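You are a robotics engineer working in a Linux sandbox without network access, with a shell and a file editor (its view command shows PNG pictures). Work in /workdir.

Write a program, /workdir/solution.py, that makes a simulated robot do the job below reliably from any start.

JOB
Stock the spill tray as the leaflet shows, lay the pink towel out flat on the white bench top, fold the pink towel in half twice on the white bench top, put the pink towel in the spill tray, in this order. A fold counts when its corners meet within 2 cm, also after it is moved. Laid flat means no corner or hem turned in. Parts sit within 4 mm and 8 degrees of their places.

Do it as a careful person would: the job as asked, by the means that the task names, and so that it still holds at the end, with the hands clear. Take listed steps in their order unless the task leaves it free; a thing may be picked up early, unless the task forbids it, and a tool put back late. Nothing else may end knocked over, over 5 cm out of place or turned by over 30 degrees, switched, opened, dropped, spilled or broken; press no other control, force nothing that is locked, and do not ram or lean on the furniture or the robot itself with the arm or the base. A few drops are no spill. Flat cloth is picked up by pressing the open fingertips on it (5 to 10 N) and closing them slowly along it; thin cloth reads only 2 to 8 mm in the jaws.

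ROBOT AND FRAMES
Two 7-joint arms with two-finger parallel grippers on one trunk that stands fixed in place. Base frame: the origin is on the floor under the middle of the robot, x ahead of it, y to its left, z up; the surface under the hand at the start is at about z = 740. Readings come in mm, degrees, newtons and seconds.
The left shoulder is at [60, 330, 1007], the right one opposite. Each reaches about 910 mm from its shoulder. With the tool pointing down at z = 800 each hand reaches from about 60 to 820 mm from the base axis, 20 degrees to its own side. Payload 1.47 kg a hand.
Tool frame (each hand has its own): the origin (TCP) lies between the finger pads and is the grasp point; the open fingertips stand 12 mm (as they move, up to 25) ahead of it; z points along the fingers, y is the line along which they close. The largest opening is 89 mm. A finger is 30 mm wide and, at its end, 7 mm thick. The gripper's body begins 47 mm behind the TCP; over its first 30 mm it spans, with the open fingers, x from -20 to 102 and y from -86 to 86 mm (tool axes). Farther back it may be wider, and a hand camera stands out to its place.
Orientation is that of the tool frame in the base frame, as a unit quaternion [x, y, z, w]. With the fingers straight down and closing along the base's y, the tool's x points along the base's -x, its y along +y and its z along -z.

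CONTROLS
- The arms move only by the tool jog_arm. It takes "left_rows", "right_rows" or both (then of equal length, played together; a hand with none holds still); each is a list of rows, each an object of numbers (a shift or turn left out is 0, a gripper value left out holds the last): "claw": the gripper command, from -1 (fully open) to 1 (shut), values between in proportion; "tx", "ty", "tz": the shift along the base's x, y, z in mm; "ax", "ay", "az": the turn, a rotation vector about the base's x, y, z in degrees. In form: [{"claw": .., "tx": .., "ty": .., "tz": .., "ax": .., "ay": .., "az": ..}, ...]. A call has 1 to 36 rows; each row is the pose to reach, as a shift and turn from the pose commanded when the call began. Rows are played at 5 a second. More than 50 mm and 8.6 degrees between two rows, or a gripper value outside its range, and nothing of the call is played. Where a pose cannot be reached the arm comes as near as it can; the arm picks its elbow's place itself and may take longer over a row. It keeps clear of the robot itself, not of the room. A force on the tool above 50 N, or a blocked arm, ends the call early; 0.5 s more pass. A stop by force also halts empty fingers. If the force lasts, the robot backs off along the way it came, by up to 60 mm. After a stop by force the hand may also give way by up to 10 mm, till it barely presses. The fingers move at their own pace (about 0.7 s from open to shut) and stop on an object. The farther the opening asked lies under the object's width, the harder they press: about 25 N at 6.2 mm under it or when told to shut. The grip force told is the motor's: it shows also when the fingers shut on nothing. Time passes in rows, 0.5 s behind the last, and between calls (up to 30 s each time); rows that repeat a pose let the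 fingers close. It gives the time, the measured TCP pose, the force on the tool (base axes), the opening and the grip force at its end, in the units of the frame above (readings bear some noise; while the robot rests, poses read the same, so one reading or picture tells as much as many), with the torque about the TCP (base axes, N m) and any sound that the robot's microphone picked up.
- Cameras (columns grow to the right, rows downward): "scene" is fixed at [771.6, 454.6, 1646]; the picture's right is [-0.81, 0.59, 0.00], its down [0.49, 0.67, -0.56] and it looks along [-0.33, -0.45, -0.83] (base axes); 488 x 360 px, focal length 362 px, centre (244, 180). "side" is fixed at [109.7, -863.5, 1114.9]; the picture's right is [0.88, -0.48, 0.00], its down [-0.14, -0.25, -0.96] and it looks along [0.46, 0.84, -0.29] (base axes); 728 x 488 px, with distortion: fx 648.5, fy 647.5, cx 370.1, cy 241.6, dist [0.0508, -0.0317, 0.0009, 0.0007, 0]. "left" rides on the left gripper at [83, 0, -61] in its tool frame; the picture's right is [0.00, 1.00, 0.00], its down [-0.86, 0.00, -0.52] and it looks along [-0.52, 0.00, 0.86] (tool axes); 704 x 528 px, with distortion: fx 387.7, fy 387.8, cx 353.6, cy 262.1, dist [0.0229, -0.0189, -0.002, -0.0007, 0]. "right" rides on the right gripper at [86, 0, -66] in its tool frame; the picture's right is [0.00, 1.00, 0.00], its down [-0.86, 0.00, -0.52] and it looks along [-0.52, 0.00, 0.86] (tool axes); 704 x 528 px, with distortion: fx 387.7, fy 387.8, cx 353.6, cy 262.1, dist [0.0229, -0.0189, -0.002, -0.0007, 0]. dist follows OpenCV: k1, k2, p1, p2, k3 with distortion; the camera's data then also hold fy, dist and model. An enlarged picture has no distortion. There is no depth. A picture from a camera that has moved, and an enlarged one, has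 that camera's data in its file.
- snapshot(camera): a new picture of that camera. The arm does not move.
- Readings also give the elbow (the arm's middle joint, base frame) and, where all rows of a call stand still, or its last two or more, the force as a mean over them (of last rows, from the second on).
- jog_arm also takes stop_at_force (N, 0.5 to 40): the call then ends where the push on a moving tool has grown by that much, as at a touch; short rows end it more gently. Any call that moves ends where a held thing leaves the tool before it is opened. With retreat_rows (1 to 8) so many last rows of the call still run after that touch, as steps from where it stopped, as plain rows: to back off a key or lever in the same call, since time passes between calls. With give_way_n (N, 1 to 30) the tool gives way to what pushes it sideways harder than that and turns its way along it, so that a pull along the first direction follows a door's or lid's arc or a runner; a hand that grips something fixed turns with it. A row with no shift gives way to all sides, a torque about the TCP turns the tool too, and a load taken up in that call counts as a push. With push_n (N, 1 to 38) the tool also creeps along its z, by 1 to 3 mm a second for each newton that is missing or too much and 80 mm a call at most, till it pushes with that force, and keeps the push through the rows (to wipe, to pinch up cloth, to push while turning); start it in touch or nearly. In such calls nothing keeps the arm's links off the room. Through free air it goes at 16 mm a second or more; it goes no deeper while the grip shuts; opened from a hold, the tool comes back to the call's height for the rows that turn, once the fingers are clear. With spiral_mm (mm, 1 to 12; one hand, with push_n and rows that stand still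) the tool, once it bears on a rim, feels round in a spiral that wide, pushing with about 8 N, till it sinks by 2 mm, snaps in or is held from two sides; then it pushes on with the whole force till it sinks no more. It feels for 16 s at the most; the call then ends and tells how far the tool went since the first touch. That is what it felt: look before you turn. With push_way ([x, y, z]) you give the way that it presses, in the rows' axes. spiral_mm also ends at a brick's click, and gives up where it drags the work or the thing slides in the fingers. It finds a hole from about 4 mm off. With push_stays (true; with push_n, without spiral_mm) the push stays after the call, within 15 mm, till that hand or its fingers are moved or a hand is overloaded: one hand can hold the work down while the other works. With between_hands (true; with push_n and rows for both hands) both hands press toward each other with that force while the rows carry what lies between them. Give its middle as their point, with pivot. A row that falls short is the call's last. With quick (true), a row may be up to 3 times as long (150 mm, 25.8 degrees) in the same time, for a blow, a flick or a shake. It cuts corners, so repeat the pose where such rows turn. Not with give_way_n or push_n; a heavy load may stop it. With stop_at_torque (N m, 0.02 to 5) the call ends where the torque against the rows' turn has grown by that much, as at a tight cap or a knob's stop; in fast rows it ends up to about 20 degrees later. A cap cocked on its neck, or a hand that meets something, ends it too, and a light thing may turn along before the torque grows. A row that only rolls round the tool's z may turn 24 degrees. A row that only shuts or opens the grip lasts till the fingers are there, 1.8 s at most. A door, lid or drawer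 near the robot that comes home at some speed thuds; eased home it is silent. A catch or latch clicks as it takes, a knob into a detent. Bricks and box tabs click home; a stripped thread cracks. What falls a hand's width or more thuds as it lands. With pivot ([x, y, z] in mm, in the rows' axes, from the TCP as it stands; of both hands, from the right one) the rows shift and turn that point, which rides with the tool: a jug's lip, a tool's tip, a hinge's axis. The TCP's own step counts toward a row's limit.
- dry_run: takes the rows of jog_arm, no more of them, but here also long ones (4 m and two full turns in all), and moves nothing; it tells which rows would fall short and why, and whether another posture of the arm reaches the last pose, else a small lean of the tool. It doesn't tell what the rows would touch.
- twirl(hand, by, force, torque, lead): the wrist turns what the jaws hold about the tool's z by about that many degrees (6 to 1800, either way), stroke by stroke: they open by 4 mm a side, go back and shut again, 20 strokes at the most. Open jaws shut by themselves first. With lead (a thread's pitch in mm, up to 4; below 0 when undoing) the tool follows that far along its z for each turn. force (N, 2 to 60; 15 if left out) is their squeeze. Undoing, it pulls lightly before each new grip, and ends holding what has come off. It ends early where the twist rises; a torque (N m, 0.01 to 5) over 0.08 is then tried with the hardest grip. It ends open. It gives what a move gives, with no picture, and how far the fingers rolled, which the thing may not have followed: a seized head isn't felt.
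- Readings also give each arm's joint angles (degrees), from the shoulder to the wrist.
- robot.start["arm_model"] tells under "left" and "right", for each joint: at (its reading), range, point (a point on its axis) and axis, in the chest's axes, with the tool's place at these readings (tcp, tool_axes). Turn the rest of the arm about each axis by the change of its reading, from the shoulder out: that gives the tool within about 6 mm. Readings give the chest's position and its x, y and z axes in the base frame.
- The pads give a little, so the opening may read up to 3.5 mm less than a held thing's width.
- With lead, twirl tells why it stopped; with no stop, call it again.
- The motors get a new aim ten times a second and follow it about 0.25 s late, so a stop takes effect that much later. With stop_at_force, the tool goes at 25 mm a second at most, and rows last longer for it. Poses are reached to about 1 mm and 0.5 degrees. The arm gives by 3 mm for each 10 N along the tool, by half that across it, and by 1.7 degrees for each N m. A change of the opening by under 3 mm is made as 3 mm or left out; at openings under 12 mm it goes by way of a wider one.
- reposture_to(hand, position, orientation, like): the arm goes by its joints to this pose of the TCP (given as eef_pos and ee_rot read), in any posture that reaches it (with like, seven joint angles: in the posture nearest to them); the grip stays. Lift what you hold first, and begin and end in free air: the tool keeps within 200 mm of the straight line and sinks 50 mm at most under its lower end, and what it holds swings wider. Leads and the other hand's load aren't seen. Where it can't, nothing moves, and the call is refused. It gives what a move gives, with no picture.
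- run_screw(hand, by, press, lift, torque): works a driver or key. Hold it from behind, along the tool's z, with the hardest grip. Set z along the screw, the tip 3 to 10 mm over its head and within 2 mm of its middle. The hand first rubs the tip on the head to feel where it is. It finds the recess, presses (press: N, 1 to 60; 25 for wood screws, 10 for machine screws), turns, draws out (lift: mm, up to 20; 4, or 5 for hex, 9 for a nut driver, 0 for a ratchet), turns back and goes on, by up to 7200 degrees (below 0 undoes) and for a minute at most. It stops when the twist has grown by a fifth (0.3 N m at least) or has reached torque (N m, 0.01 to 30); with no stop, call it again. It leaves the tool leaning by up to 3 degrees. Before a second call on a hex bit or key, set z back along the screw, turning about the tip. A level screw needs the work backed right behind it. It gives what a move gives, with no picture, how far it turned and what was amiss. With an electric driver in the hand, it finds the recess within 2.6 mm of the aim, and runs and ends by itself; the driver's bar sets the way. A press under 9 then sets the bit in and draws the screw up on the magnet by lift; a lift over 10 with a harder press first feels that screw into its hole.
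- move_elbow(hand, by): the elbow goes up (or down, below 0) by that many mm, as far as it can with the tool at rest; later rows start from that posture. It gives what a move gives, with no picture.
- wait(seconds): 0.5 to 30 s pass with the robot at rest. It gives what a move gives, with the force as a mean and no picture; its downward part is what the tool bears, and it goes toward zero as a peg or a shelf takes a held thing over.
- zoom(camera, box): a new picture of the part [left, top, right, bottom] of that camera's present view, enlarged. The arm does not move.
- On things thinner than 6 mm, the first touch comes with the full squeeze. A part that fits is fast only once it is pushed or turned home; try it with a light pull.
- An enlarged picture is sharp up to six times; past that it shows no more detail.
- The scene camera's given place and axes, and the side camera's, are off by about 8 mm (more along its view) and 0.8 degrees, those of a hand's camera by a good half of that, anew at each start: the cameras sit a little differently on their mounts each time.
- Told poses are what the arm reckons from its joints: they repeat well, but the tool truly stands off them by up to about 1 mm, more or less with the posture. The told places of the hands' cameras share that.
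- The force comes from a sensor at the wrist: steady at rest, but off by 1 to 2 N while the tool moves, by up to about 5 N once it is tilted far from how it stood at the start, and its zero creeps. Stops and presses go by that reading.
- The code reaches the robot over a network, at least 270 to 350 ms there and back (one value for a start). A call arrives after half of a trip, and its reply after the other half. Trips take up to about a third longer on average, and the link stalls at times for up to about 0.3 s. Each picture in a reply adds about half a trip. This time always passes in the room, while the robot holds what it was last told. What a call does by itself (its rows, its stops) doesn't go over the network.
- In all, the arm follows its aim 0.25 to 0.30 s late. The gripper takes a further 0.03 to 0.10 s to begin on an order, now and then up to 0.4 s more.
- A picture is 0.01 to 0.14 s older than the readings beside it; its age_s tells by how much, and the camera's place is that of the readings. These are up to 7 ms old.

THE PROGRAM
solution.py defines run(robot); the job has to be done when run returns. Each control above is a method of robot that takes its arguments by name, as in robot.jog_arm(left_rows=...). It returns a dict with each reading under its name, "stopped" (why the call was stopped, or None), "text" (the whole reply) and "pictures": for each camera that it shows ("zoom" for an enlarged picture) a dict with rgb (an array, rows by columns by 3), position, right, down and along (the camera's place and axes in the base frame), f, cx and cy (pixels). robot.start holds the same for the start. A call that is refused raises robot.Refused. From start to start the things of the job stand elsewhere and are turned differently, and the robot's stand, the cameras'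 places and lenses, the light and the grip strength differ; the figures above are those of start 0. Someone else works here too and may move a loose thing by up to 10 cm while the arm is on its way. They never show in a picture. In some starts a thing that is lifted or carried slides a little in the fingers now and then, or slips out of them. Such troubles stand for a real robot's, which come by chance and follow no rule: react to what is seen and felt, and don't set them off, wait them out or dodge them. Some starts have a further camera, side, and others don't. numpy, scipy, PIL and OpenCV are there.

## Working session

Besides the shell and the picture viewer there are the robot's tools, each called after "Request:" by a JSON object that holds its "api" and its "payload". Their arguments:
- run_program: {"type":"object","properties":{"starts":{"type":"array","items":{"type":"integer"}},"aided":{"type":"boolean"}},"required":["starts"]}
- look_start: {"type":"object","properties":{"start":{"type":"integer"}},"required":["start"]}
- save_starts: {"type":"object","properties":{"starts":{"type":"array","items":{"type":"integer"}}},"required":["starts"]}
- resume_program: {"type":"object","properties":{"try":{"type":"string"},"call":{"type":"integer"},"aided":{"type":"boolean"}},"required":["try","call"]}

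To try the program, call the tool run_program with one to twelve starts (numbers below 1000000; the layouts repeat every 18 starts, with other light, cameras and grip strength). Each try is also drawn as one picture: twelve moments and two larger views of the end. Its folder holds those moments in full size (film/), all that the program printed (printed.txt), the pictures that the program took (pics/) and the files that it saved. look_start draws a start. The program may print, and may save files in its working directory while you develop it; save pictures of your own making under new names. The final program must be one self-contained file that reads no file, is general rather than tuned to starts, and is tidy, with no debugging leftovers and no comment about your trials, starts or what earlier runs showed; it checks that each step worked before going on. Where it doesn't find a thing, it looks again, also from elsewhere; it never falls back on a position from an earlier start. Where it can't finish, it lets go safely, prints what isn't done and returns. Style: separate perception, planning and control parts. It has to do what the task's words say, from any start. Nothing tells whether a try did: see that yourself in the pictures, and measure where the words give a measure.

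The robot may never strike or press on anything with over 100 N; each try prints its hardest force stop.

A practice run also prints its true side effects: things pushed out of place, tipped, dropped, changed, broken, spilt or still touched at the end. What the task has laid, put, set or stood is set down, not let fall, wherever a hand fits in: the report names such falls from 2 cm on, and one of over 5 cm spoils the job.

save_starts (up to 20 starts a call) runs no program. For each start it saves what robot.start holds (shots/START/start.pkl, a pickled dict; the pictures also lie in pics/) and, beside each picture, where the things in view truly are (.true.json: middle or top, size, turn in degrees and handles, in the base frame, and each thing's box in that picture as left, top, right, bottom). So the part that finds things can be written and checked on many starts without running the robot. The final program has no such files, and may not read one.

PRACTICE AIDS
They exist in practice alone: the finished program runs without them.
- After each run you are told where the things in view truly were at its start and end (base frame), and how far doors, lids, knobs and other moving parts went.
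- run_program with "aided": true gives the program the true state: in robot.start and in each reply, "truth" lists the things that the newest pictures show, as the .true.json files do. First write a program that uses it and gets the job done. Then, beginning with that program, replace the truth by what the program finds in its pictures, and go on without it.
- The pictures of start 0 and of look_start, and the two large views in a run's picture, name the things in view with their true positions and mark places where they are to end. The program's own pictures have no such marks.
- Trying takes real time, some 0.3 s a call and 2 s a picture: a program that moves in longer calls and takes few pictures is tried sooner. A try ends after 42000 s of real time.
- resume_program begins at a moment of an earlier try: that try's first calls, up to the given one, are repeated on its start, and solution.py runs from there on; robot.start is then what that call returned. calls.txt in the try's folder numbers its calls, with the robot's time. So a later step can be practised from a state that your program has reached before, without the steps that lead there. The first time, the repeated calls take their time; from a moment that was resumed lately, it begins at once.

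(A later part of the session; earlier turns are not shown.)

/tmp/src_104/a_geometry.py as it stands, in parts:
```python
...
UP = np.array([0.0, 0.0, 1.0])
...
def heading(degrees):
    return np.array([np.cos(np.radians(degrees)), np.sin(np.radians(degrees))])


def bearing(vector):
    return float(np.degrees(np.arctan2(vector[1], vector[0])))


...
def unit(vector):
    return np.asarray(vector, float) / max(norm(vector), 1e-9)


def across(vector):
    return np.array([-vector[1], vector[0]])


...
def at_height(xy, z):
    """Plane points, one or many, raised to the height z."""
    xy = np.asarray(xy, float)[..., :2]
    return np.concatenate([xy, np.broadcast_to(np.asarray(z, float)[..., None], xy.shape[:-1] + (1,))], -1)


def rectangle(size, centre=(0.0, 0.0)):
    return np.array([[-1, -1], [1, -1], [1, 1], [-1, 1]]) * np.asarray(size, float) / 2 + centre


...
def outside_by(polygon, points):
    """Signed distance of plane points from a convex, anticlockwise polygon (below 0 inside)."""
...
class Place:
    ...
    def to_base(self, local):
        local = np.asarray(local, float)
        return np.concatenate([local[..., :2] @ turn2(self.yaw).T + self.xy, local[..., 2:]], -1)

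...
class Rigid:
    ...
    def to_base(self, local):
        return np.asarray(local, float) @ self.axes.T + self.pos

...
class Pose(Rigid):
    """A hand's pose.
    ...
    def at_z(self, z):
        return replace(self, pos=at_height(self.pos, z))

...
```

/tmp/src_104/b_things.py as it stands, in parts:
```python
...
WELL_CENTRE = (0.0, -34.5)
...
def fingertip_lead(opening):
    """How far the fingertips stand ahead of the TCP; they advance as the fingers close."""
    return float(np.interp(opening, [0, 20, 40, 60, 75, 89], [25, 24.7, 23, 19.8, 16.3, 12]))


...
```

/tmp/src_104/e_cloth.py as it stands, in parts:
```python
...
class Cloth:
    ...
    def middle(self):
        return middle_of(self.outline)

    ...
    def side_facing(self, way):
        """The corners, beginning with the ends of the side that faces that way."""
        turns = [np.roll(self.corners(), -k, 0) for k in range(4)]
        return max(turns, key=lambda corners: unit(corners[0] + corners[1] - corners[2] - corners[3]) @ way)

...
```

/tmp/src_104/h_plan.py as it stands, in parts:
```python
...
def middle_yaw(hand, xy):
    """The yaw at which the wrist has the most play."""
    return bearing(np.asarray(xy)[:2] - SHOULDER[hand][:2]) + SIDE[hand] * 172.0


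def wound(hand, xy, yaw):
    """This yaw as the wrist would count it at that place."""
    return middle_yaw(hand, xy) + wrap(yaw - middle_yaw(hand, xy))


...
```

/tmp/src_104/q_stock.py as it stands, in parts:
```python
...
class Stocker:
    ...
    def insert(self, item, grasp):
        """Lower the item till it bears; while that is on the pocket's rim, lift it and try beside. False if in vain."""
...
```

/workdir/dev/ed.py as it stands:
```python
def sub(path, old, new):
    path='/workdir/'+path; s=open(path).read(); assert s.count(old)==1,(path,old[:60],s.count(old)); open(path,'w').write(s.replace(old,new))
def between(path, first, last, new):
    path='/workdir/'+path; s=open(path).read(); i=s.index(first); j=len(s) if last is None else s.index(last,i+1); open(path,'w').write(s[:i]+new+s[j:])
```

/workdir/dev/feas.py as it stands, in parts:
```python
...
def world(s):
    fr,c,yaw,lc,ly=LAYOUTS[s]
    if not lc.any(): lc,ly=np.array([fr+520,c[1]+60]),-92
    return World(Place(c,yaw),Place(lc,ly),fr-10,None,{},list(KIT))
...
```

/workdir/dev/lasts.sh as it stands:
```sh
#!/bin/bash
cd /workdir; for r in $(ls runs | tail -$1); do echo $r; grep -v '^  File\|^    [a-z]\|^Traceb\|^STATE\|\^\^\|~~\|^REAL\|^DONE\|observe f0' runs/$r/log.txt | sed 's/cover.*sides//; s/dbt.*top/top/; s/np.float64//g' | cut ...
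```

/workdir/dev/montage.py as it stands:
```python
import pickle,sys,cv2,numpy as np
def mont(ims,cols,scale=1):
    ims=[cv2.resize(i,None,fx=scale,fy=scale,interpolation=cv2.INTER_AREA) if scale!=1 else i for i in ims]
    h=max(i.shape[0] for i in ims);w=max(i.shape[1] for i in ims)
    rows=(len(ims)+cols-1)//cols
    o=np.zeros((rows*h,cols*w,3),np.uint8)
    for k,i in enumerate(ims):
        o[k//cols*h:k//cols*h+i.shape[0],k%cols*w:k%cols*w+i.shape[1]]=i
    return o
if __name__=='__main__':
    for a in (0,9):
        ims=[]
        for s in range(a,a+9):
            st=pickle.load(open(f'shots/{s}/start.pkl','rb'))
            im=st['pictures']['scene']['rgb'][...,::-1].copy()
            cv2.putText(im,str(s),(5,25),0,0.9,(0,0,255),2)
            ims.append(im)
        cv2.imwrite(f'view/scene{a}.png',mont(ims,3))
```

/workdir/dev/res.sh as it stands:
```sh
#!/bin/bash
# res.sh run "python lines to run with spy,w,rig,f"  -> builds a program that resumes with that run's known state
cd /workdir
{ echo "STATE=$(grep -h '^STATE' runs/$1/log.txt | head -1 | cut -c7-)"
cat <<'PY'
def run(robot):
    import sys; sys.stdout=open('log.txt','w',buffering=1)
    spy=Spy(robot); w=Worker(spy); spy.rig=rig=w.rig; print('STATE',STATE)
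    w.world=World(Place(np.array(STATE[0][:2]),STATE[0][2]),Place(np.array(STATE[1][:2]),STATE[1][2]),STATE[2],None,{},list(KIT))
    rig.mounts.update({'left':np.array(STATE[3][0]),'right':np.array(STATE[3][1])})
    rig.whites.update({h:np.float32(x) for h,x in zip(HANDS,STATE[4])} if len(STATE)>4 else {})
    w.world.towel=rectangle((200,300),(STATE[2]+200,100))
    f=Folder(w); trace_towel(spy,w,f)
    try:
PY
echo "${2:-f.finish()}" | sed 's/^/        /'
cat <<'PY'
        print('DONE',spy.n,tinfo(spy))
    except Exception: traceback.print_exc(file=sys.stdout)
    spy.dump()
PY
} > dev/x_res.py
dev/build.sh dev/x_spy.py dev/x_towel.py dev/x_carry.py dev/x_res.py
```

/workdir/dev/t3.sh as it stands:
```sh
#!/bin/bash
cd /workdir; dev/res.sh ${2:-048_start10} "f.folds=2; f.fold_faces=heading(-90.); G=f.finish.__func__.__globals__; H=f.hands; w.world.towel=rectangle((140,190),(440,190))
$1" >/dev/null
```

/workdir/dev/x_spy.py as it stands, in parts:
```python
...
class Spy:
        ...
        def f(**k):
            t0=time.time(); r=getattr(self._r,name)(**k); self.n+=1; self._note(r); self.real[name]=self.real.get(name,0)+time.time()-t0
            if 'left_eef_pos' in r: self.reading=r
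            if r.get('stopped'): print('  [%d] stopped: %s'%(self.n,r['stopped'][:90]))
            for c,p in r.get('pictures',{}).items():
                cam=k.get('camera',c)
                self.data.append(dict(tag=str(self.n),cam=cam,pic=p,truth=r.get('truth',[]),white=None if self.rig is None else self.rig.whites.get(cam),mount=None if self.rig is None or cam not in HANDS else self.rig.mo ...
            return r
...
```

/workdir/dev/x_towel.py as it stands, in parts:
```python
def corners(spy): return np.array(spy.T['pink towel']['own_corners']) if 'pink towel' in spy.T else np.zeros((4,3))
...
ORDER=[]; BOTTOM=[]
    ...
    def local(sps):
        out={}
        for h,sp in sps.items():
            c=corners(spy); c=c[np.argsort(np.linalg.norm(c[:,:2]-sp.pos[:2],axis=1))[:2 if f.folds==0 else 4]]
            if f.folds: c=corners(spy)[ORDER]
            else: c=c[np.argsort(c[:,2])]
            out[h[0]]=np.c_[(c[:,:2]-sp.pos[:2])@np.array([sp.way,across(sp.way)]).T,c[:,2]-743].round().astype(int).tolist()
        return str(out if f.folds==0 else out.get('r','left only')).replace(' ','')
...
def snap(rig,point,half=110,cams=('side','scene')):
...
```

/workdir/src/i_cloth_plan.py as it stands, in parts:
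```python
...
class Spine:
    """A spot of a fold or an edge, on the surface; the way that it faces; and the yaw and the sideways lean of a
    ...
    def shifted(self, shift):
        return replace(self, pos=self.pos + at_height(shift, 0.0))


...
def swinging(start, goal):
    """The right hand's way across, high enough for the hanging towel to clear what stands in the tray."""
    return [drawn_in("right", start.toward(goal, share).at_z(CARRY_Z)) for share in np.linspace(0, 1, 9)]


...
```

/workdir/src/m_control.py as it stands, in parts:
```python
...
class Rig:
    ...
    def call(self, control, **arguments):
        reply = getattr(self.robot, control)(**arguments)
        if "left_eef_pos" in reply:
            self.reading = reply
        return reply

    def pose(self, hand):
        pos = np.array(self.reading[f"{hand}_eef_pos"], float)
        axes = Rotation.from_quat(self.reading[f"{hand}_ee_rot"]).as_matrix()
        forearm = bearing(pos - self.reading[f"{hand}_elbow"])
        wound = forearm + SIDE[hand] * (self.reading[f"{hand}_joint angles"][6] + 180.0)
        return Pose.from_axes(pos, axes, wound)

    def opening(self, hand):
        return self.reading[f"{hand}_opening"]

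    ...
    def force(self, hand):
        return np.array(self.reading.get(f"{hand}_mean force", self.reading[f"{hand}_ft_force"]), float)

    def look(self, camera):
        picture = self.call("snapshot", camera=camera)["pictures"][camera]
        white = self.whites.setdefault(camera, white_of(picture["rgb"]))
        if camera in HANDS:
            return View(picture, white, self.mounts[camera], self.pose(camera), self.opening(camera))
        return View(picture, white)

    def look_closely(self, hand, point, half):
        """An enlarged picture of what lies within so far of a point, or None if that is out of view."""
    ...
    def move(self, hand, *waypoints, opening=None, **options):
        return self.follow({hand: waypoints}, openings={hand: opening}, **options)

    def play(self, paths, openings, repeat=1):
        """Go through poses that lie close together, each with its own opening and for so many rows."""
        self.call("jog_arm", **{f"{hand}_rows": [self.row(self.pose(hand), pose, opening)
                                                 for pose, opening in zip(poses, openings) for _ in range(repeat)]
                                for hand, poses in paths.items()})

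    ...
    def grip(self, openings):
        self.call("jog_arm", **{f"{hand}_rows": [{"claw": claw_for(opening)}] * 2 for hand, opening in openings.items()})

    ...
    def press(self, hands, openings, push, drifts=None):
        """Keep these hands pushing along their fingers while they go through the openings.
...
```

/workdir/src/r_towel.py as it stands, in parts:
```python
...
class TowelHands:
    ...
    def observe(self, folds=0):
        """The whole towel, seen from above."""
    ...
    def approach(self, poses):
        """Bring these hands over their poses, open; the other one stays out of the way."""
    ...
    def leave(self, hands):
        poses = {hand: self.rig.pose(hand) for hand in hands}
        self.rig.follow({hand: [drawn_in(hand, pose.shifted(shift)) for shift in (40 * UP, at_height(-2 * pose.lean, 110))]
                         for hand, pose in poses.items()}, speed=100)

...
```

```bash
cd /workdir && cat >> dev/x_carry.py <<'EOF'
def lay(spy,w,f,steps,along=False,off=(0,6),op=86,push=14,rpush=6,rop=86,drift=(0,0),pics=(),tray=True,stages=(),rows=14,lean=0):
    """pinch the packet from above (off: toward fold 2, toward fold 1), take it to the well, set it down by steps (same axes, up)"""
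    H=f.hands; rig=w.rig; c=H.observe(2); ORDER[:]=ORDER or list(np.argsort(corners(spy)[:,2]))
    k=c.side_facing(f.fold_faces); way=unit(k[0]+k[1]-k[2]-k[3]); mid=k.mean(0); T=w.world.tray
    z0=744 if outside_by(w.world.well,mid)[0]<0 else 740
    yaw=min((wound('right',mid,bearing(way)+t+90*along) for t in(0,180)),key=lambda y:abs(y-middle_yaw('right',mid)))
    p=Pose(at_height(mid+off[0]*way+off[1]*across(way),z0+24+fingertip_lead(op)+8),yaw); H.approach({'right':p}); rig.move('right',p,opening=op,speed=100)
    rig.press(['right'],[op]*8+list(np.arange(op-4,20,-4))+[0]*4,push); rig.grip({'right':0})
    q=rig.pose('right'); rig.move('right',q.shifted(70*UP),speed=50)
    well=T.to_base(WELL_CENTRE) if tray else mid
    opts=[(heading(T.yaw+e),wound('right',well,yaw+T.yaw+e-bearing(way))) for e in(0,180)]
    on,gy=min(opts,key=lambda o:abs(o[1]-middle_yaw('right',well))) if tray else (way,yaw)
    g=Pose(at_height(well+off[0]*on+off[1]*across(on),778+4*tray),gy); sp=Spine(at_height(well,740+4*tray),on,0)
    def show(t):
        if t in pics: snap(rig,rig.pose('right').pos-40*UP,130)
        print('  ',t,spy.local({'right':sp}),rig.opening('right'),round(rig.pose('right').pos[2]),round(rig.force('right')[2],1))
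    P=[replace(g.shifted(at_height(s[0]*on+s[1]*across(on),s[2])),lean=(s[3] if len(s)>3 else 0)*(on if along else across(on))) for s in steps]
    rig.move('right',*(swinging(q,P[0]) if z0==740 and tray else []),P[0],speed=100); rig.look('right'); show(0)
    cuts=[1,*stages,len(P)]
    for a,b in zip(cuts,cuts[1:]): rig.move('right',*P[a:b],speed=40); show(b-1)
    rig.press(['right'],[0]*3+list(np.linspace(rig.opening('right')+6,rop,rows)),rpush,{'right':drift[0]*on+drift[1]*across(on)}); show('open'); H.leave(['right'])
    f.fold_faces=on; w.world.towel=rectangle((100,100),well); c=H.observe(2); rig.look_closely('right' if c.middle[1]<-110 else 'left',at_height(c.middle,750),130)
EOF
dev/t3.sh "lay(spy,w,f,((-20,-45,90),(-20,-45,56),(0,0,22),(0,0,8)),stages=(3,),pics=(0,2,3,'open'))"
```

```text
(no output)
```

Request:
{"api": "resume_program", "payload": {"try": "098_start10", "call": 385, "aided": true}}

```text
start 10: the program ran to its end; ended at 947 s after 26 calls; force stops 0; side effects: none; picture: runs/107_start10/film.png
truly, at the start (base frame, mm): spill tray middle [552.0, -402.0, 756.0], turned 26.0 degrees; disinfectant bottle middle [763.0, 202.0, 796.0], turned -31.0 degrees; absorbent shaker middle [660.0, 171.0, 785.0], turned 12.0 degrees; glove pack middle [433.0, 369.0, 782.0], turned -27.0 degrees; waste bag roll middle [824.0, 286.0, 787.0], turned -118.0 degrees; wipe pack middle [688.0, 39.0, 777.0], turned -21.0 degrees; pink towel middle [449.0, -66.0, 760.0], its own corners [[476.0, -41.0, 743.0], [507.0, -177.0, 743.0], [361.0, -170.0, 743.0], [433.0, -14.0, 794.0]], 32% lying open; white bench top top [678.0, -130.0, 740.0], turned -90.0 degrees; spill tray top [566.0, -433.0, 744.0], turned 26.0 degrees
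truly, at the end (base frame, mm): spill tray middle [552.0, -402.0, 756.0], turned 26.0 degrees; disinfectant bottle middle [423.0, -354.0, 800.0], turned -64.0 degrees; absorbent shaker middle [472.0, -332.0, 789.0], turned -24.0 degrees; glove pack middle [517.0, -309.0, 786.0], turned -154.0 degrees; waste bag roll middle [554.0, -291.0, 791.0], turned -152.0 degrees; wipe pack middle [596.0, -272.0, 781.0], turned -65.0 degrees; pink towel middle [568.0, -429.0, 764.0], its own corners [[638.0, -360.0, 747.0], [613.0, -339.0, 757.0], [626.0, -344.0, 753.0], [628.0, -352.0, 750.0]], 22% lying open; white bench top top [678.0, -130.0, 740.0], turned -90.0 degrees; spill tray top [566.0, -433.0, 744.0], turned 26.0 degrees; leaflet middle [870.0, -298.0, 873.0], turned -95.0 degrees
```

```bash
cd /workdir && dev/lasts.sh 1; cat dev/zs.py; python3 dev/zs.py 3 0.7 $(ls runs | tail -1)
```

```text
107_start10
  [2 t885] observe f2  [184 137 182 133] mis [ 5  9 10] top 772  REL [[2, 1], [3, -4], [-10, -2]] z[0, 6, 16, 25] max 13
  [7] press {'r': (21.6, (776.8), (13.3))}
   0 [[-104,-57,37],[-105,-69,55],[-105,-78,64],[-90,-88,66]] 18.4 872 -0.2
   2 [[-97,-34,4],[-89,-42,7],[-87,-45,12],[-73,-54,19]] 18.4 803 -0.6
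   3 [[-97,-34,4],[-89,-44,8],[-89,-46,13],[-76,-53,21]] 18.4 792 2.2
  [18] press {'r': (86.0, (770.3), (1.88))}
   open [[-97,-34,4],[-91,-46,7],[-93,-54,10],[-83,-67,14]] 86.0 770 1.9
  [23 t944] observe f2  [135 107 174 127] mis [47 24 13] top 794  REL [[-6, 12], [-4, 20], [-13, 30]] z[0, 3, 6, 10] max 32 well -24 [-2.  6.]
"""zs.py cols scale runs: the zoom pictures"""
import sys,glob;sys.path.insert(0,'/workdir/dev')
from montage import *
ims=[]
for run in sorted(r for p in sys.argv[3:] for r in glob.glob('/workdir/runs/'+p)):
    for e in pickle.load(open(run+'/data.pkl','rb')):
        if e['pic']['f']>700:
            im=e['pic']['rgb'][...,::-1].copy(); cv2.putText(im,f"{run[-7:]} {e['tag']} {e['cam']}",(5,25),0,0.8,(0,0,255),2); ims.append(im)
cv2.imwrite('/workdir/view/a.png',mont(ims,int(sys.argv[1]),float(sys.argv[2])))
```

View /workdir/view/a.png

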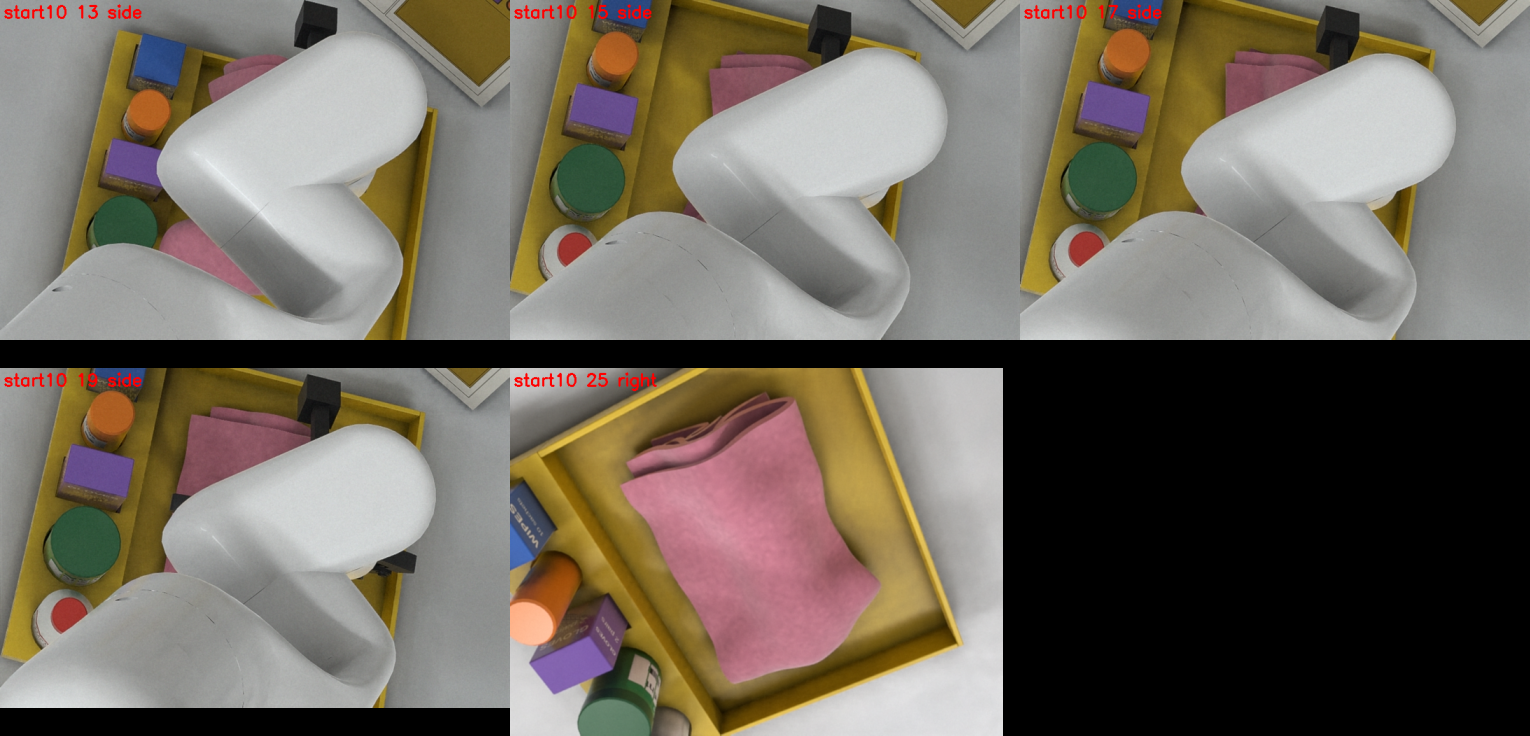

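```bash
cd /workdir && dev/t3.sh "lay(spy,w,f,((-120,0,120),(-120,0,72),(-75,0,55),(-35,0,38),(-5,0,30),(-18,0,14),(-22,0,8)),along=True,off=(28,0),drift=(0.5,0),stages=(2,5),pics=(0,6,'open'))"
```

```text
(no output)
```

Request:
{"api": "resume_program", "payload": {"try": "098_start10", "call": 385, "aided": true}}

```text
start 10: the program ran to its end; ended at 943 s after 26 calls; force stops 0; side effects: none; picture: runs/108_start10/film.png
truly, at the start (base frame, mm): spill tray middle [552.0, -402.0, 756.0], turned 26.0 degrees; disinfectant bottle middle [763.0, 202.0, 796.0], turned -31.0 degrees; absorbent shaker middle [660.0, 171.0, 785.0], turned 12.0 degrees; glove pack middle [433.0, 369.0, 782.0], turned -27.0 degrees; waste bag roll middle [824.0, 286.0, 787.0], turned -118.0 degrees; wipe pack middle [688.0, 39.0, 777.0], turned -21.0 degrees; pink towel middle [449.0, -66.0, 760.0], its own corners [[476.0, -41.0, 743.0], [507.0, -177.0, 743.0], [361.0, -170.0, 743.0], [433.0, -14.0, 794.0]], 32% lying open; white bench top top [678.0, -130.0, 740.0], turned -90.0 degrees; spill tray top [566.0, -433.0, 744.0], turned 26.0 degrees
truly, at the end (base frame, mm): spill tray middle [552.0, -402.0, 756.0], turned 26.0 degrees; disinfectant bottle middle [423.0, -354.0, 800.0], turned -64.0 degrees; absorbent shaker middle [472.0, -332.0, 789.0], turned -24.0 degrees; glove pack middle [518.0, -309.0, 786.0], turned -154.0 degrees; waste bag roll middle [554.0, -291.0, 791.0], turned -152.0 degrees; wipe pack middle [596.0, -272.0, 781.0], turned -65.0 degrees; pink towel middle [556.0, -434.0, 768.0], its own corners [[593.0, -349.0, 747.0], [576.0, -342.0, 766.0], [590.0, -344.0, 758.0], [583.0, -344.0, 752.0]], 17% lying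 open; white bench top top [678.0, -130.0, 740.0], turned -90.0 degrees; spill tray top [566.0, -433.0, 744.0], turned 26.0 degrees; leaflet middle [870.0, -298.0, 873.0], turned -95.0 degrees
```

```bash
cd /workdir && dev/lasts.sh 1; python3 dev/zs.py 4 0.5 $(ls runs | tail -1)
```

```text
108_start10
  [2 t885] observe f2  [184 137 182 133] mis [ 5  9 10] top 772  REL [[2, 1], [3, -4], [-10, -2]] z[0, 6, 16, 25] max 13
  [7] press {'r': (21.2, (777.8), (13.36))}
   0 [[-96,-63,31],[-113,-70,43],[-121,-69,52],[-136,-73,79]] 18.8 902 -0.5
   1 [[-86,-66,4],[-116,-68,4],[-139,-67,9],[-142,-75,35]] 18.8 854 -0.5
   4 [[-60,-64,4],[-54,-72,9],[-57,-70,15],[-42,-76,21]] 18.8 812 -0.6
   6 [[-61,-63,4],[-54,-72,9],[-60,-69,16],[-47,-77,23]] 18.8 795 8.0
  [18] press {'r': (86.0, (781.7), (1.5))}
   open [[-61,-63,4],[-54,-72,9],[-60,-69,15],[-48,-76,23]] 86.0 782 1.5
  [23 t941] observe f2  [140 114 130 130] mis [52  7  4] top 807  REL [[-7, 9], [-1, 6], [-12, 14]] z[0, 5, 11, 19] max 18 well -16 [-9.  9.]
```

View /workdir/view/a.png

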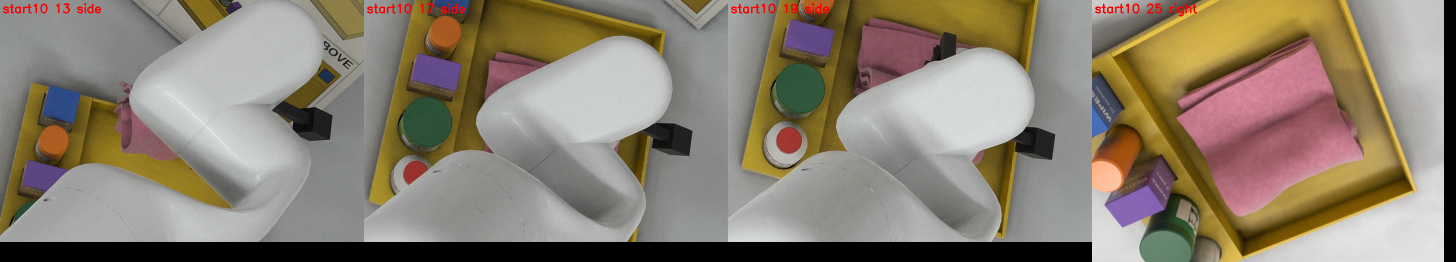

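```bash
cd /workdir && grep -n "^SCOOP" -B4 -A48 /tmp/src_104/i_cloth_plan.py | cut -d- -f2- | cut -c1-170; grep -n "def scoop" -A22 /tmp/src_104/r_towel.py | cut -d- -f2-; grep -n "def put_in_tray" -A20 /tmp/src_104/r_towel.py | cut -d- -f2-; grep -n "def fingertip_lead" -A4 src/*.py
```

```text
            for hand, spine in spines.items()}


# The right hand takes the folded towel by its fold, as with a spatula.
10, 6.6, 52, 66))
CLAMP = tuple((np.interp(opening, [SHUT, 38], [-4, -10]), 7.1, 52, opening) for opening in np.arange(62.0, SHUT - 1, -4))
LIFT = ((-10, 30, 34, SHUT), (-20, 95, 10, SHUT), (-40, 175, 0, SHUT), (-40, 215, 0, SHUT))
# Its hanging end is let down behind the tray and drawn in over the rim, which sweeps all its layers one way.
LAY = ((-255, 225, 0, SHUT), (-255, 182, 0, SHUT), (-205, 165, 0, SHUT), (-165, 132, 4, SHUT), (-120, 98, 8, SHUT),
       (-70, 60, 10, SHUT), (-38, 32, 10, SHUT), (-24, 22, 10, SHUT))
STEADYING_OPENING = 50.0
FOLD_IN_WELL = 100.0
CARRY_Z = 1075.0


def steadying(spine):
    """The left hand's pose on top of the folded towel, which keeps its layers from being drawn into the right one."""
    xy = spine.pos[:2] - 105 * spine.way
    return Pose(at_height(xy, BENCH_Z + 4 * TOWEL_LAYER + fingertip_lead(STEADYING_OPENING)),
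                wound("left", xy, bearing(spine.way)))


def swinging(start, goal):
    """The right hand's way across, high enough for the hanging towel to clear what stands in the tray."""
    return [drawn_in("right", replace(start.toward(goal, share).at_z(CARRY_Z), lean=np.zeros(2)))
            for share in np.linspace(0, 1, 9)]


def into_tray(room, cloth, facing):
    """Where the folded towel's fold lies and where it is to lie in the well, or None."""
    tray = room.world.tray
    corners = cloth.side_facing(facing)
    way = unit(corners[0] + corners[1] - corners[2] - corners[3])
    edge = at_height(cloth.edge_near((corners[0] + corners[1]) / 2, way), BENCH_Z)
    options = []
    for turn, end, aside in itertools.product((90, -90), (0, 180), (12, 0, -10)):
        start = Spine(edge, way, wound("right", edge, bearing(way) + turn))
        onward = heading(tray.yaw + end)
        xy = tray.to_base(WELL_CENTRE) + FOLD_IN_WELL * onward + aside * across(onward)
        goal = Spine(at_height(xy, TRAY_FLOOR), onward, wound("right", xy, bearing(onward) + turn))
        if all(room.fits({"right": [spine.pose(*step)]}, step[3], gap=1.0)
               for spine, steps in ((start, SCOOP), (goal, LAY[3:] + letting_go(LAY))) for step in steps):
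            strain = sum(norm(leaning_out("right", pose).lean - pose.lean) for pose in start.poses(LIFT) + goal.poses(LAY))
            options.append((abs(goal.yaw - start.yaw) + 3 * strain - 5 * aside, start, goal))
    return min(options, key=lambda option: option[0])[1:] if options else None
107:    def scoop(self, cloth, spine):
        """Slide a finger of the right hand under the folded towel's fold, and shut on all its layers."""
        spine = spine.shifted(self.check_place(cloth, {"right": spine.pose(*SCOOP[0])}, 4)["right"])
        self.pinched_at = {}
        self.rig.move("right", spine.pose(*SCOOP[0]), opening=SCOOP[0][3])
        self.worker.swing_over("left", steadying(spine), elbow_out=True)
        self.rig.move("left", steadying(spine).shifted(100 * UP), steadying(spine).shifted(10 * UP),
                      opening=STEADYING_OPENING, speed=150)
        self.rig.hold_down("left", 8.0)
        self.rig.move("right", *spine.poses(SCOOP[1:]), speed=40)
        self.rig.play({"right": spine.poses(CLAMP + CLAMP[-1:])}, [step[3] for step in CLAMP[:-1]] + [0.0, 0.0], repeat=2)
        self.worker.park("left")
        if not FOUR_LAYERS_READING < self.rig.opening("right") < THICKEST_READING:
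            self.rig.move("right", *spine.poses(SCOOP[::-1]), opening=SCOOP[0][3], speed=40)
            self.leave(["right"])
            raise Mishap
        return spine

    def follow_edge(self, cloth, spines, expected, layers):
        """How far the towel's edge has been drawn along at each hand's spot of it, since it was seen."""
        shifts = {}
        for hand, spine in spines.items():
            edge = cloth.edge_near(spine.pos[:2], spine.way)
346:    def put_in_tray(self, room, cloth):
        """Lift the folded towel by its fold and lay it in the tray's well. False if it does not lie for that."""
        plan = into_tray(room, cloth, self.fold_faces)
        if plan is None:
            return False
        start, goal = self.hands.scoop(cloth, plan[0]), plan[1]
        up, down = ([leaning_out("right", pose) for pose in poses] for poses in (start.poses(LIFT), goal.poses(LAY)))
        self.hands.carry({"right": up + swinging(up[-1], down[0]) + down[:2]}, 100)
        self.world.towel = self.world.well
        self.hands.carry({"right": down[2:]}, 70)
        self.hands.let_go({"right": goal}, LAY)
        self.fold_faces = goal.way
        return True
src/b_things.py:128:def fingertip_lead(opening):
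src/b_things.py-129-    """How far the fingertips stand ahead of the TCP; they advance as the fingers close."""
src/b_things.py-130-    return float(np.interp(opening, [0, 20, 40, 60, 75, 89], [25, 24.7, 23, 19.8, 16.3, 12]))
src/b_things.py-131-
src/b_things.py-132-
```

```bash
cd /workdir && cat >> dev/x_carry.py <<'EOF'
def intray(spy,w,f,end=180):
    f.fold_faces=heading(w.world.tray.yaw+end); w.world.towel=w.world.well; c=f.hands.observe(2); ORDER[:]=ORDER or list(np.argsort(corners(spy)[:,2])); return c
def rub(spy,w,f,at,moves,op=0,along=False,z=36):
    """press at a spot of the well (packet axes) and drag: moves = (push, ahead, aside)"""
    rig=w.rig; on=f.fold_faces; well=w.world.tray.to_base(WELL_CENTRE); sp=Spine(at_height(well,744),on,0); xy=well+at[0]*on+at[1]*across(on)
    yaw=min((wound('right',xy,bearing(on)+t+90*along) for t in(0,180)),key=lambda y:abs(y-middle_yaw('right',xy)))
    p=Pose(at_height(xy,744+z+fingertip_lead(op)),yaw); rig.move('right',p.shifted(50*UP),p,opening=op,speed=150)
    for push,a,b in moves:
        rig.press(['right'],[op]*8,push); v=a*on+b*across(on)
        rig.call('jog_arm',push_n=push,right_rows=[dict(tx=float(v[0]*s),ty=float(v[1]*s)) for s in np.linspace(0,1,9)[1:]])
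        print('   rub',push,a,b,spy.local({'right':sp}),round(rig.pose('right').pos[2]-744-fingertip_lead(op)),rig.force('right').round(1))
    rig.move('right',rig.pose('right').shifted(50*UP),speed=60); print('   up',spy.local({'right':sp}))
EOF
dev/t3.sh "intray(spy,w,f); rub(spy,w,f,(-25,-40),((2,0,8),(2,0,-8),(10,0,8),(10,-15,0)))"
```

```text
(no output)
```

Request:
{"api": "resume_program", "payload": {"try": "108_start10", "call": 411, "aided": true}}

```text
start 10: the program ran to its end; ended at 973 s after 12 calls; force stops 0; side effects: none; picture: runs/109_start10/film.png
truly, at the start (base frame, mm): spill tray middle [552.0, -402.0, 756.0], turned 26.0 degrees; disinfectant bottle middle [763.0, 202.0, 796.0], turned -31.0 degrees; absorbent shaker middle [660.0, 171.0, 785.0], turned 12.0 degrees; glove pack middle [433.0, 369.0, 782.0], turned -27.0 degrees; waste bag roll middle [824.0, 286.0, 787.0], turned -118.0 degrees; wipe pack middle [688.0, 39.0, 777.0], turned -21.0 degrees; pink towel middle [449.0, -66.0, 760.0], its own corners [[476.0, -41.0, 743.0], [507.0, -177.0, 743.0], [361.0, -170.0, 743.0], [433.0, -14.0, 794.0]], 32% lying open; white bench top top [678.0, -130.0, 740.0], turned -90.0 degrees; spill tray top [566.0, -433.0, 744.0], turned 26.0 degrees
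truly, at the end (base frame, mm): spill tray middle [552.0, -402.0, 756.0], turned 26.0 degrees; disinfectant bottle middle [423.0, -354.0, 800.0], turned -64.0 degrees; absorbent shaker middle [472.0, -332.0, 789.0], turned -24.0 degrees; glove pack middle [518.0, -309.0, 786.0], turned -154.0 degrees; waste bag roll middle [554.0, -291.0, 791.0], turned -152.0 degrees; wipe pack middle [596.0, -272.0, 781.0], turned -65.0 degrees; pink towel middle [558.0, -432.0, 767.0], its own corners [[593.0, -349.0, 747.0], [587.0, -338.0, 768.0], [594.0, -339.0, 757.0], [585.0, -340.0, 751.0]], 18% lying open; white bench top top [678.0, -130.0, 740.0], turned -90.0 degrees; spill tray top [567.0, -433.0, 744.0], turned 26.0 degrees; leaflet middle [870.0, -298.0, 873.0], turned -95.0 degrees
```

```bash
cd /workdir && dev/lasts.sh 1
```

```text
109_start10
  [2 t946] observe f2  [154 106 135 106] mis [47 24 14] top 807  REL [[-7, 9], [-1, 6], [-12, 14]] z[0, 5, 11, 19] max 18 well 3 [-3. 18.]
  [4] press {'r': (0.0, (798.0), (-0.11))}
   rub 2 0 8 [[-61,-63,4],[-54,-72,9],[-60,-69,15],[-48,-76,24]] 22 [0.2 0.1 0. ]
  [6] press {'r': (0.0, (785.2), (0.45))}
   rub 2 0 -8 [[-60,-64,4],[-54,-78,9],[-61,-75,14],[-48,-81,29]] 16 [ 1.1 -1.4  1.5]
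  [8] press {'r': (0.0, (779.6), (7.18))}
   rub 10 0 8 [[-61,-63,4],[-55,-76,10],[-61,-72,15],[-49,-74,30]] 10 [-4.6  4.  10.1]
  [10] press {'r': (0.0, (779.6), (9.99))}
   rub 10 -15 0 [[-61,-63,4],[-57,-75,10],[-64,-71,16],[-57,-70,30]] 10 [-6.4 -2.  10. ]
   up [[-61,-63,4],[-57,-75,8],[-66,-72,14],[-60,-76,25]]
```

```bash
cd /workdir && python3 - <<'EOF'
import sys; sys.path.insert(0,'dev')
from ed import *
sub('dev/x_carry.py',"z0+24+fingertip_lead(op)+8),yaw); H.approach({'right':p}); rig.move('right',p,opening=op,speed=100)\n    rig.press(['right'],[op]*8+list(np.arange(op-4,20","z0+24+fingertip_lead(op)+8),yaw,-lean*way); H.approach({'right':p}); rig.move('right',p,opening=op,speed=100)\n    rig.press(['right'],[op]*8+list(np.arange(op-4,20")
sub('dev/x_carry.py',"    q=rig.pose('right'); rig.move('right',q.shifted(70*UP),speed=50)\n    well","    if 'shut' in pics: rig.look_closely('right',rig.pose('right').to_base([30,0,15]),70)\n    q=rig.pose('right'); rig.move('right',q.shifted(70*UP),speed=50)\n    well")
sub('dev/x_carry.py',"if t in pics: snap(rig,rig.pose('right').pos-40*UP,130)","if t in pics: rig.look_closely('right',rig.pose('right').to_base([30,0,15]),70)")
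sub('dev/x_carry.py',"    rig.press(['right'],[0]*3+list(np.linspace(rig.opening('right')+6,rop,rows)),rpush,{'right':drift[0]*on+drift[1]*across(on)}); show('open')","""    D=drift[0]*on+drift[1]*across(on); o0=rig.opening('right'); ops=list(np.linspace(o0+6,rop,rows))
    if rpush: rig.press(['right'],[0]*3+ops,rpush,{'right':D})
    else: rig.play({'right':[rig.pose('right').shifted((o-o0)*D) for o in ops]},ops)
    show('open')""")
sub('dev/x_carry.py',"swinging(q,P[0]) if z0","[x.at_z(1050) for x in swinging(q,P[0])] if z0")
EOF
dev/t3.sh "lay(spy,w,f,((-100,0,150),(-100,0,105),(-55,0,88),(-10,0,58),(25,0,30),(38,0,15)),along=True,off=(56,0),op=76,lean=5,rpush=0,drift=(0.5,0),stages=(2,),pics=('shut',0,5,'open'))"
```

```text
(no output)
```

Request:
{"api": "resume_program", "payload": {"try": "098_start10", "call": 385, "aided": true}}

```text
start 10: the program ran to its end; ended at 945 s after 29 calls; force stops 0; side effects: none; picture: runs/110_start10/film.png
truly, at the start (base frame, mm): spill tray middle [552.0, -402.0, 756.0], turned 26.0 degrees; disinfectant bottle middle [763.0, 202.0, 796.0], turned -31.0 degrees; absorbent shaker middle [660.0, 171.0, 785.0], turned 12.0 degrees; glove pack middle [433.0, 369.0, 782.0], turned -27.0 degrees; waste bag roll middle [824.0, 286.0, 787.0], turned -118.0 degrees; wipe pack middle [688.0, 39.0, 777.0], turned -21.0 degrees; pink towel middle [449.0, -66.0, 760.0], its own corners [[476.0, -41.0, 743.0], [507.0, -177.0, 743.0], [361.0, -170.0, 743.0], [433.0, -14.0, 794.0]], 32% lying open; white bench top top [678.0, -130.0, 740.0], turned -90.0 degrees; spill tray top [566.0, -433.0, 744.0], turned 26.0 degrees
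truly, at the end (base frame, mm): spill tray middle [552.0, -402.0, 756.0], turned 26.0 degrees; disinfectant bottle middle [423.0, -354.0, 800.0], turned -64.0 degrees; absorbent shaker middle [472.0, -332.0, 789.0], turned -24.0 degrees; glove pack middle [517.0, -309.0, 786.0], turned -154.0 degrees; waste bag roll middle [554.0, -291.0, 791.0], turned -152.0 degrees; wipe pack middle [596.0, -272.0, 781.0], turned -65.0 degrees; pink towel middle [511.0, -453.0, 765.0], its own corners [[557.0, -359.0, 747.0], [538.0, -357.0, 767.0], [557.0, -359.0, 761.0], [559.0, -359.0, 753.0]], 21% lying open; white bench top top [678.0, -130.0, 740.0], turned -90.0 degrees; spill tray top [566.0, -433.0, 744.0], turned 26.0 degrees; leaflet middle [870.0, -298.0, 873.0], turned -95.0 degrees
```

```bash
cd /workdir && dev/lasts.sh 1; python3 dev/zs.py 5 0.42 $(ls runs | tail -1)
```

```text
110_start10
  [2 t885] observe f2  [183 137 182 133] mis [ 5  9 11] top 772  REL [[2, 1], [3, -4], [-10, -2]] z[0, 6, 16, 25] max 13
  [7] press {'r': (19.6, (773.6), (12.83))}
   0 [[-37,-70,35],[-51,-69,40],[-61,-69,48],[-73,-77,71]] 18.0 932 -0.3
   1 [[-33,-71,4],[-49,-68,4],[-69,-68,4],[-74,-77,26]] 18.0 887 -0.6
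   5 [[-25,-70,4],[-27,-69,10],[-26,-70,18],[-9,-80,24]] 18.0 796 -0.3
   open [[-24,-70,4],[-26,-69,10],[-24,-70,18],[-8,-80,24]] 86.0 797 -0.2
  [27 t942] observe f2  [149 133 181 134] mis [33 15 25] top 805  REL [[2, -1], [0, 0], [-16, 10]] z[0, 6, 14, 20] max 21 well 44 [-63.  11.]
```

View /workdir/view/a.png

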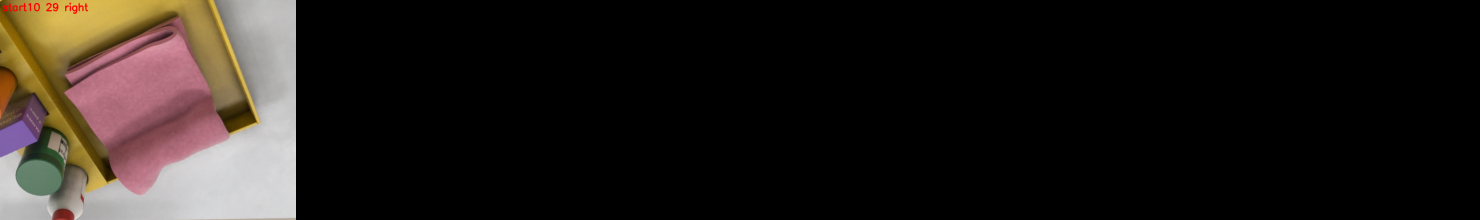

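```bash
cd /workdir && sed -i 's/g=Pose(at_height(well+off\[0\]\*on+off\[1\]\*across(on)/g=Pose(at_height(well+off[1]*across(on)/' dev/x_carry.py && cat >> dev/x_carry.py <<'EOF'
HOOK=((-100,0,150),(-100,0,105),(-55,0,88),(-10,0,58),(25,0,30),(38,0,15))
def hook(spy,w,f,steps=HOOK,**k):
    lay(spy,w,f,steps,**{**dict(along=True,off=(56,0),op=76,lean=5,rpush=0,drift=(0.5,0),rop=76),**k})
EOF
dev/t3.sh "hook(spy,w,f)"
```

```text
(no output)
```

Request:
{"api": "resume_program", "payload": {"try": "098_start10", "call": 385, "aided": true}}

```text
start 10: the program ran to its end; ended at 938 s after 20 calls; force stops 0; side effects: none; picture: runs/111_start10/film.png
truly, at the start (base frame, mm): spill tray middle [552.0, -402.0, 756.0], turned 26.0 degrees; disinfectant bottle middle [763.0, 202.0, 796.0], turned -31.0 degrees; absorbent shaker middle [660.0, 171.0, 785.0], turned 12.0 degrees; glove pack middle [433.0, 369.0, 782.0], turned -27.0 degrees; waste bag roll middle [824.0, 286.0, 787.0], turned -118.0 degrees; wipe pack middle [688.0, 39.0, 777.0], turned -21.0 degrees; pink towel middle [449.0, -66.0, 760.0], its own corners [[476.0, -41.0, 743.0], [507.0, -177.0, 743.0], [361.0, -170.0, 743.0], [433.0, -14.0, 794.0]], 32% lying open; white bench top top [678.0, -130.0, 740.0], turned -90.0 degrees; spill tray top [566.0, -433.0, 744.0], turned 26.0 degrees
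truly, at the end (base frame, mm): spill tray middle [552.0, -402.0, 756.0], turned 26.0 degrees; disinfectant bottle middle [423.0, -354.0, 800.0], turned -64.0 degrees; absorbent shaker middle [472.0, -332.0, 789.0], turned -24.0 degrees; glove pack middle [517.0, -309.0, 786.0], turned -154.0 degrees; waste bag roll middle [554.0, -291.0, 791.0], turned -152.0 degrees; wipe pack middle [596.0, -272.0, 781.0], turned -65.0 degrees; pink towel middle [557.0, -435.0, 758.0], its own corners [[612.0, -337.0, 747.0], [594.0, -336.0, 768.0], [613.0, -338.0, 760.0], [609.0, -339.0, 753.0]], 25% lying open; white bench top top [678.0, -130.0, 740.0], turned -90.0 degrees; spill tray top [566.0, -433.0, 744.0], turned 26.0 degrees; leaflet middle [870.0, -298.0, 873.0], turned -95.0 degrees
```

```bash
cd /workdir && dev/t3.sh "hook(spy,w,f,off=(56,-25))"
```

```text
(no output)
```

Request:
{"api": "resume_program", "payload": {"try": "098_start10", "call": 385, "aided": true}}

```text
start 10: the program ran to its end; ended at 939 s after 20 calls; force stops 0; side effects: none; picture: runs/112_start10/film.png
truly, at the start (base frame, mm): spill tray middle [552.0, -402.0, 756.0], turned 26.0 degrees; disinfectant bottle middle [763.0, 202.0, 796.0], turned -31.0 degrees; absorbent shaker middle [660.0, 171.0, 785.0], turned 12.0 degrees; glove pack middle [433.0, 369.0, 782.0], turned -27.0 degrees; waste bag roll middle [824.0, 286.0, 787.0], turned -118.0 degrees; wipe pack middle [688.0, 39.0, 777.0], turned -21.0 degrees; pink towel middle [449.0, -66.0, 760.0], its own corners [[476.0, -41.0, 743.0], [507.0, -177.0, 743.0], [361.0, -170.0, 743.0], [433.0, -14.0, 794.0]], 32% lying open; white bench top top [678.0, -130.0, 740.0], turned -90.0 degrees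; spill tray top [566.0, -433.0, 744.0], turned 26.0 degrees
truly, at the end (base frame, mm): spill tray middle [552.0, -402.0, 756.0], turned 26.0 degrees; disinfectant bottle middle [423.0, -354.0, 800.0], turned -64.0 degrees; absorbent shaker middle [472.0, -332.0, 789.0], turned -24.0 degrees; glove pack middle [517.0, -309.0, 786.0], turned -154.0 degrees; waste bag roll middle [554.0, -291.0, 791.0], turned -152.0 degrees; wipe pack middle [596.0, -272.0, 781.0], turned -65.0 degrees; pink towel middle [555.0, -433.0, 759.0], its own corners [[614.0, -346.0, 747.0], [592.0, -334.0, 768.0], [604.0, -335.0, 760.0], [610.0, -342.0, 752.0]], 24% lying open; white bench top top [678.0, -130.0, 740.0], turned -90.0 degrees; spill tray top [566.0, -433.0, 744.0], turned 26.0 degrees; leaflet middle [870.0, -298.0, 873.0], turned -95.0 degrees
```

```bash
cd /workdir && dev/lasts.sh 2; python3 dev/zs.py 5 0.6 $(ls runs | tail -2)
```

```text
111_start10
  [2 t885] observe f2  [183 137 182 133] mis [ 5  9 11] top 772  REL [[2, 1], [3, -4], [-10, -2]] z[0, 6, 16, 25] max 13
  [7] press {'r': (21.2, (773.7), (12.45))}
   0 [[-106,-67,35],[-123,-64,40],[-131,-64,47],[-146,-71,71]] 19.2 932 -0.6
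   5 [[-83,-66,4],[-79,-65,10],[-84,-65,17],[-67,-75,25]] 19.2 797 -0.5
   open [[-83,-66,4],[-79,-65,10],[-84,-65,17],[-67,-75,25]] 76.0 797 -0.3
  [18 t936] observe f2  [157 127 179 132] mis [25 11  6] top 783  REL [[-4, -1], [0, -1], [-16, 9]] z[0, 6, 13, 21] max 19 well -19 [-9.  5.]
112_start10
  [2 t885] observe f2  [184 137 182 133] mis [ 5  9 10] top 772  REL [[2, 1], [3, -4], [-10, -2]] z[0, 6, 16, 25] max 13
  [7] press {'r': (20.4, (773.8), (12.77))}
   0 [[-97,-53,29],[-109,-56,37],[-120,-64,45],[-140,-64,64]] 17.6 932 -0.4
   5 [[-83,-56,4],[-81,-61,9],[-78,-69,17],[-68,-76,24]] 17.6 797 -0.2
   open [[-81,-57,4],[-79,-62,9],[-77,-71,17],[-66,-77,25]] 75.6 796 -0.1
  [18 t937] observe f2  [161 134 174 132] mis [21  7 24] top 789  REL [[-2, 5], [-4, 14], [-15, 20]] z[0, 5, 13, 21] max 25 well -15 [-9.  7.]
```

View /workdir/view/a.png

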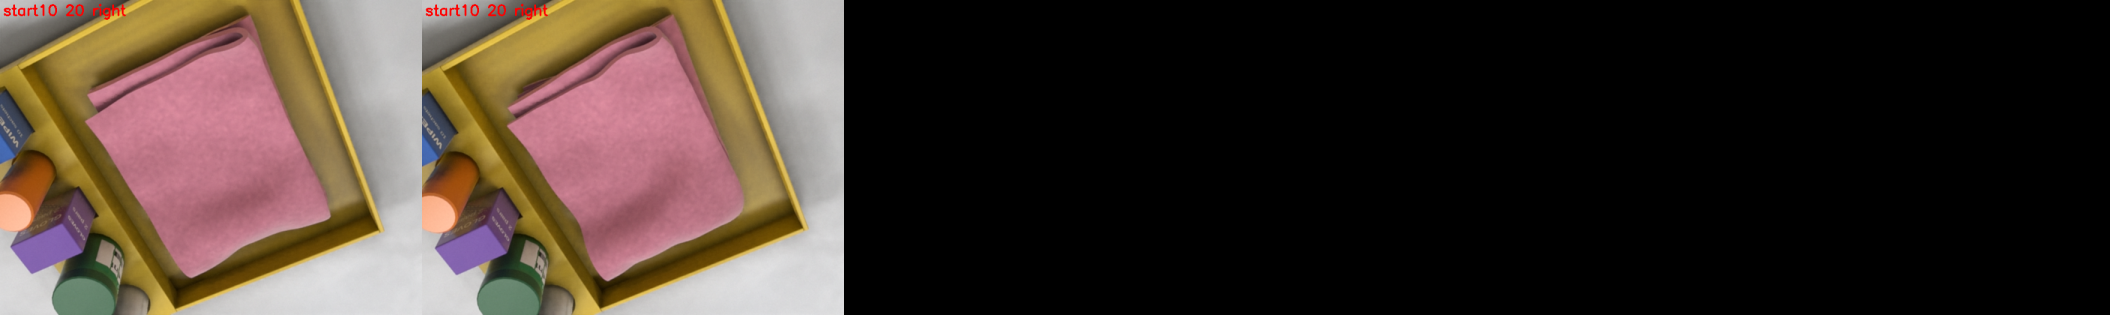

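```bash
cd /workdir && cat dev/peers.py dev/montage.py; python3 - <<'EOF'
import pickle,glob,collections
C=collections.Counter()
for r in sorted(glob.glob('/workdir/runs/101_*')):
    for e in pickle.load(open(r+'/data.pkl','rb')):
        if 'kind' in e: C[e['kind'],e['el'],e['cam']]+=1; last=e
print(C); print(last['pic']['rgb'].shape,last['pic']['f'],last.keys())
EOF
```

```text
"""peers.py cols scale filter runs: recorded close views with the true corners marked"""
import sys,glob;sys.path.insert(0,'/workdir/dev');sys.path.insert(0,'/workdir')
from montage import *
G={}; exec(''.join(open(f).read() for f in sorted(glob.glob('/workdir/src/*.py'))),G)
ims=[]
for run in sorted(r for p in sys.argv[4:] for r in glob.glob('/workdir/runs/'+p)):
    for e in pickle.load(open(run+'/data.pkl','rb')):
        if 'kind' in e and eval(sys.argv[3],dict(e)):
            v=G['View'](e['pic'],e['white'],e['mount']); im=e['pic']['rgb'][...,::-1].copy()
            t=[t for t in e['truth'] if t['name']=='pink towel']
            if t:
                c=np.array(t[0]['own_corners'])[e['order']]
                for k,p in enumerate(v.project(c)):
                    p=tuple(int(x) for x in p); cv2.circle(im,p,3,(255,0,0),-1); cv2.putText(im,str(k+1),(p[0]+5,p[1]),0,0.6,(255,0,0),1)
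            cv2.putText(im,f"{run[-7:]} {e['tag']} {e['kind']}{e['el']}",(5,25),0,0.8,(0,0,255),2); ims.append(im)
print(len(ims),ims[0].shape)
cv2.imwrite('/workdir/view/a.png',mont(ims,int(sys.argv[1]),float(sys.argv[2])))
import pickle,sys,cv2,numpy as np
def mont(ims,cols,scale=1):
    ims=[cv2.resize(i,None,fx=scale,fy=scale,interpolation=cv2.INTER_AREA) if scale!=1 else i for i in ims]
    h=max(i.shape[0] for i in ims);w=max(i.shape[1] for i in ims)
    rows=(len(ims)+cols-1)//cols
    o=np.zeros((rows*h,cols*w,3),np.uint8)
    for k,i in enumerate(ims):
        o[k//cols*h:k//cols*h+i.shape[0],k%cols*w:k%cols*w+i.shape[1]]=i
    return o
if __name__=='__main__':
    for a in (0,9):
        ims=[]
        for s in range(a,a+9):
            st=pickle.load(open(f'shots/{s}/start.pkl','rb'))
            im=st['pictures']['scene']['rgb'][...,::-1].copy()
            cv2.putText(im,str(s),(5,25),0,0.9,(0,0,255),2)
            ims.append(im)
        cv2.imwrite(f'view/scene{a}.png',mont(ims,3))
Counter({('bench', 76, 'left'): 24, ('bench', 40, 'left'): 23, ('tray', 84, 'right'): 14, ('tray', 70, 'right'): 14, ('tray', 40, 'right'): 14, ('strip', 76, 'left'): 8, ('bench', 40, 'right'): 1})
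(525, 704, 3) 1145.8 dict_keys(['tag', 'cam', 'pic', 'truth', 'white', 'mount', 'reading', 'kind', 'el', 'xy', 'out', 'way', 'order', 'outline', 'cycle'])
```

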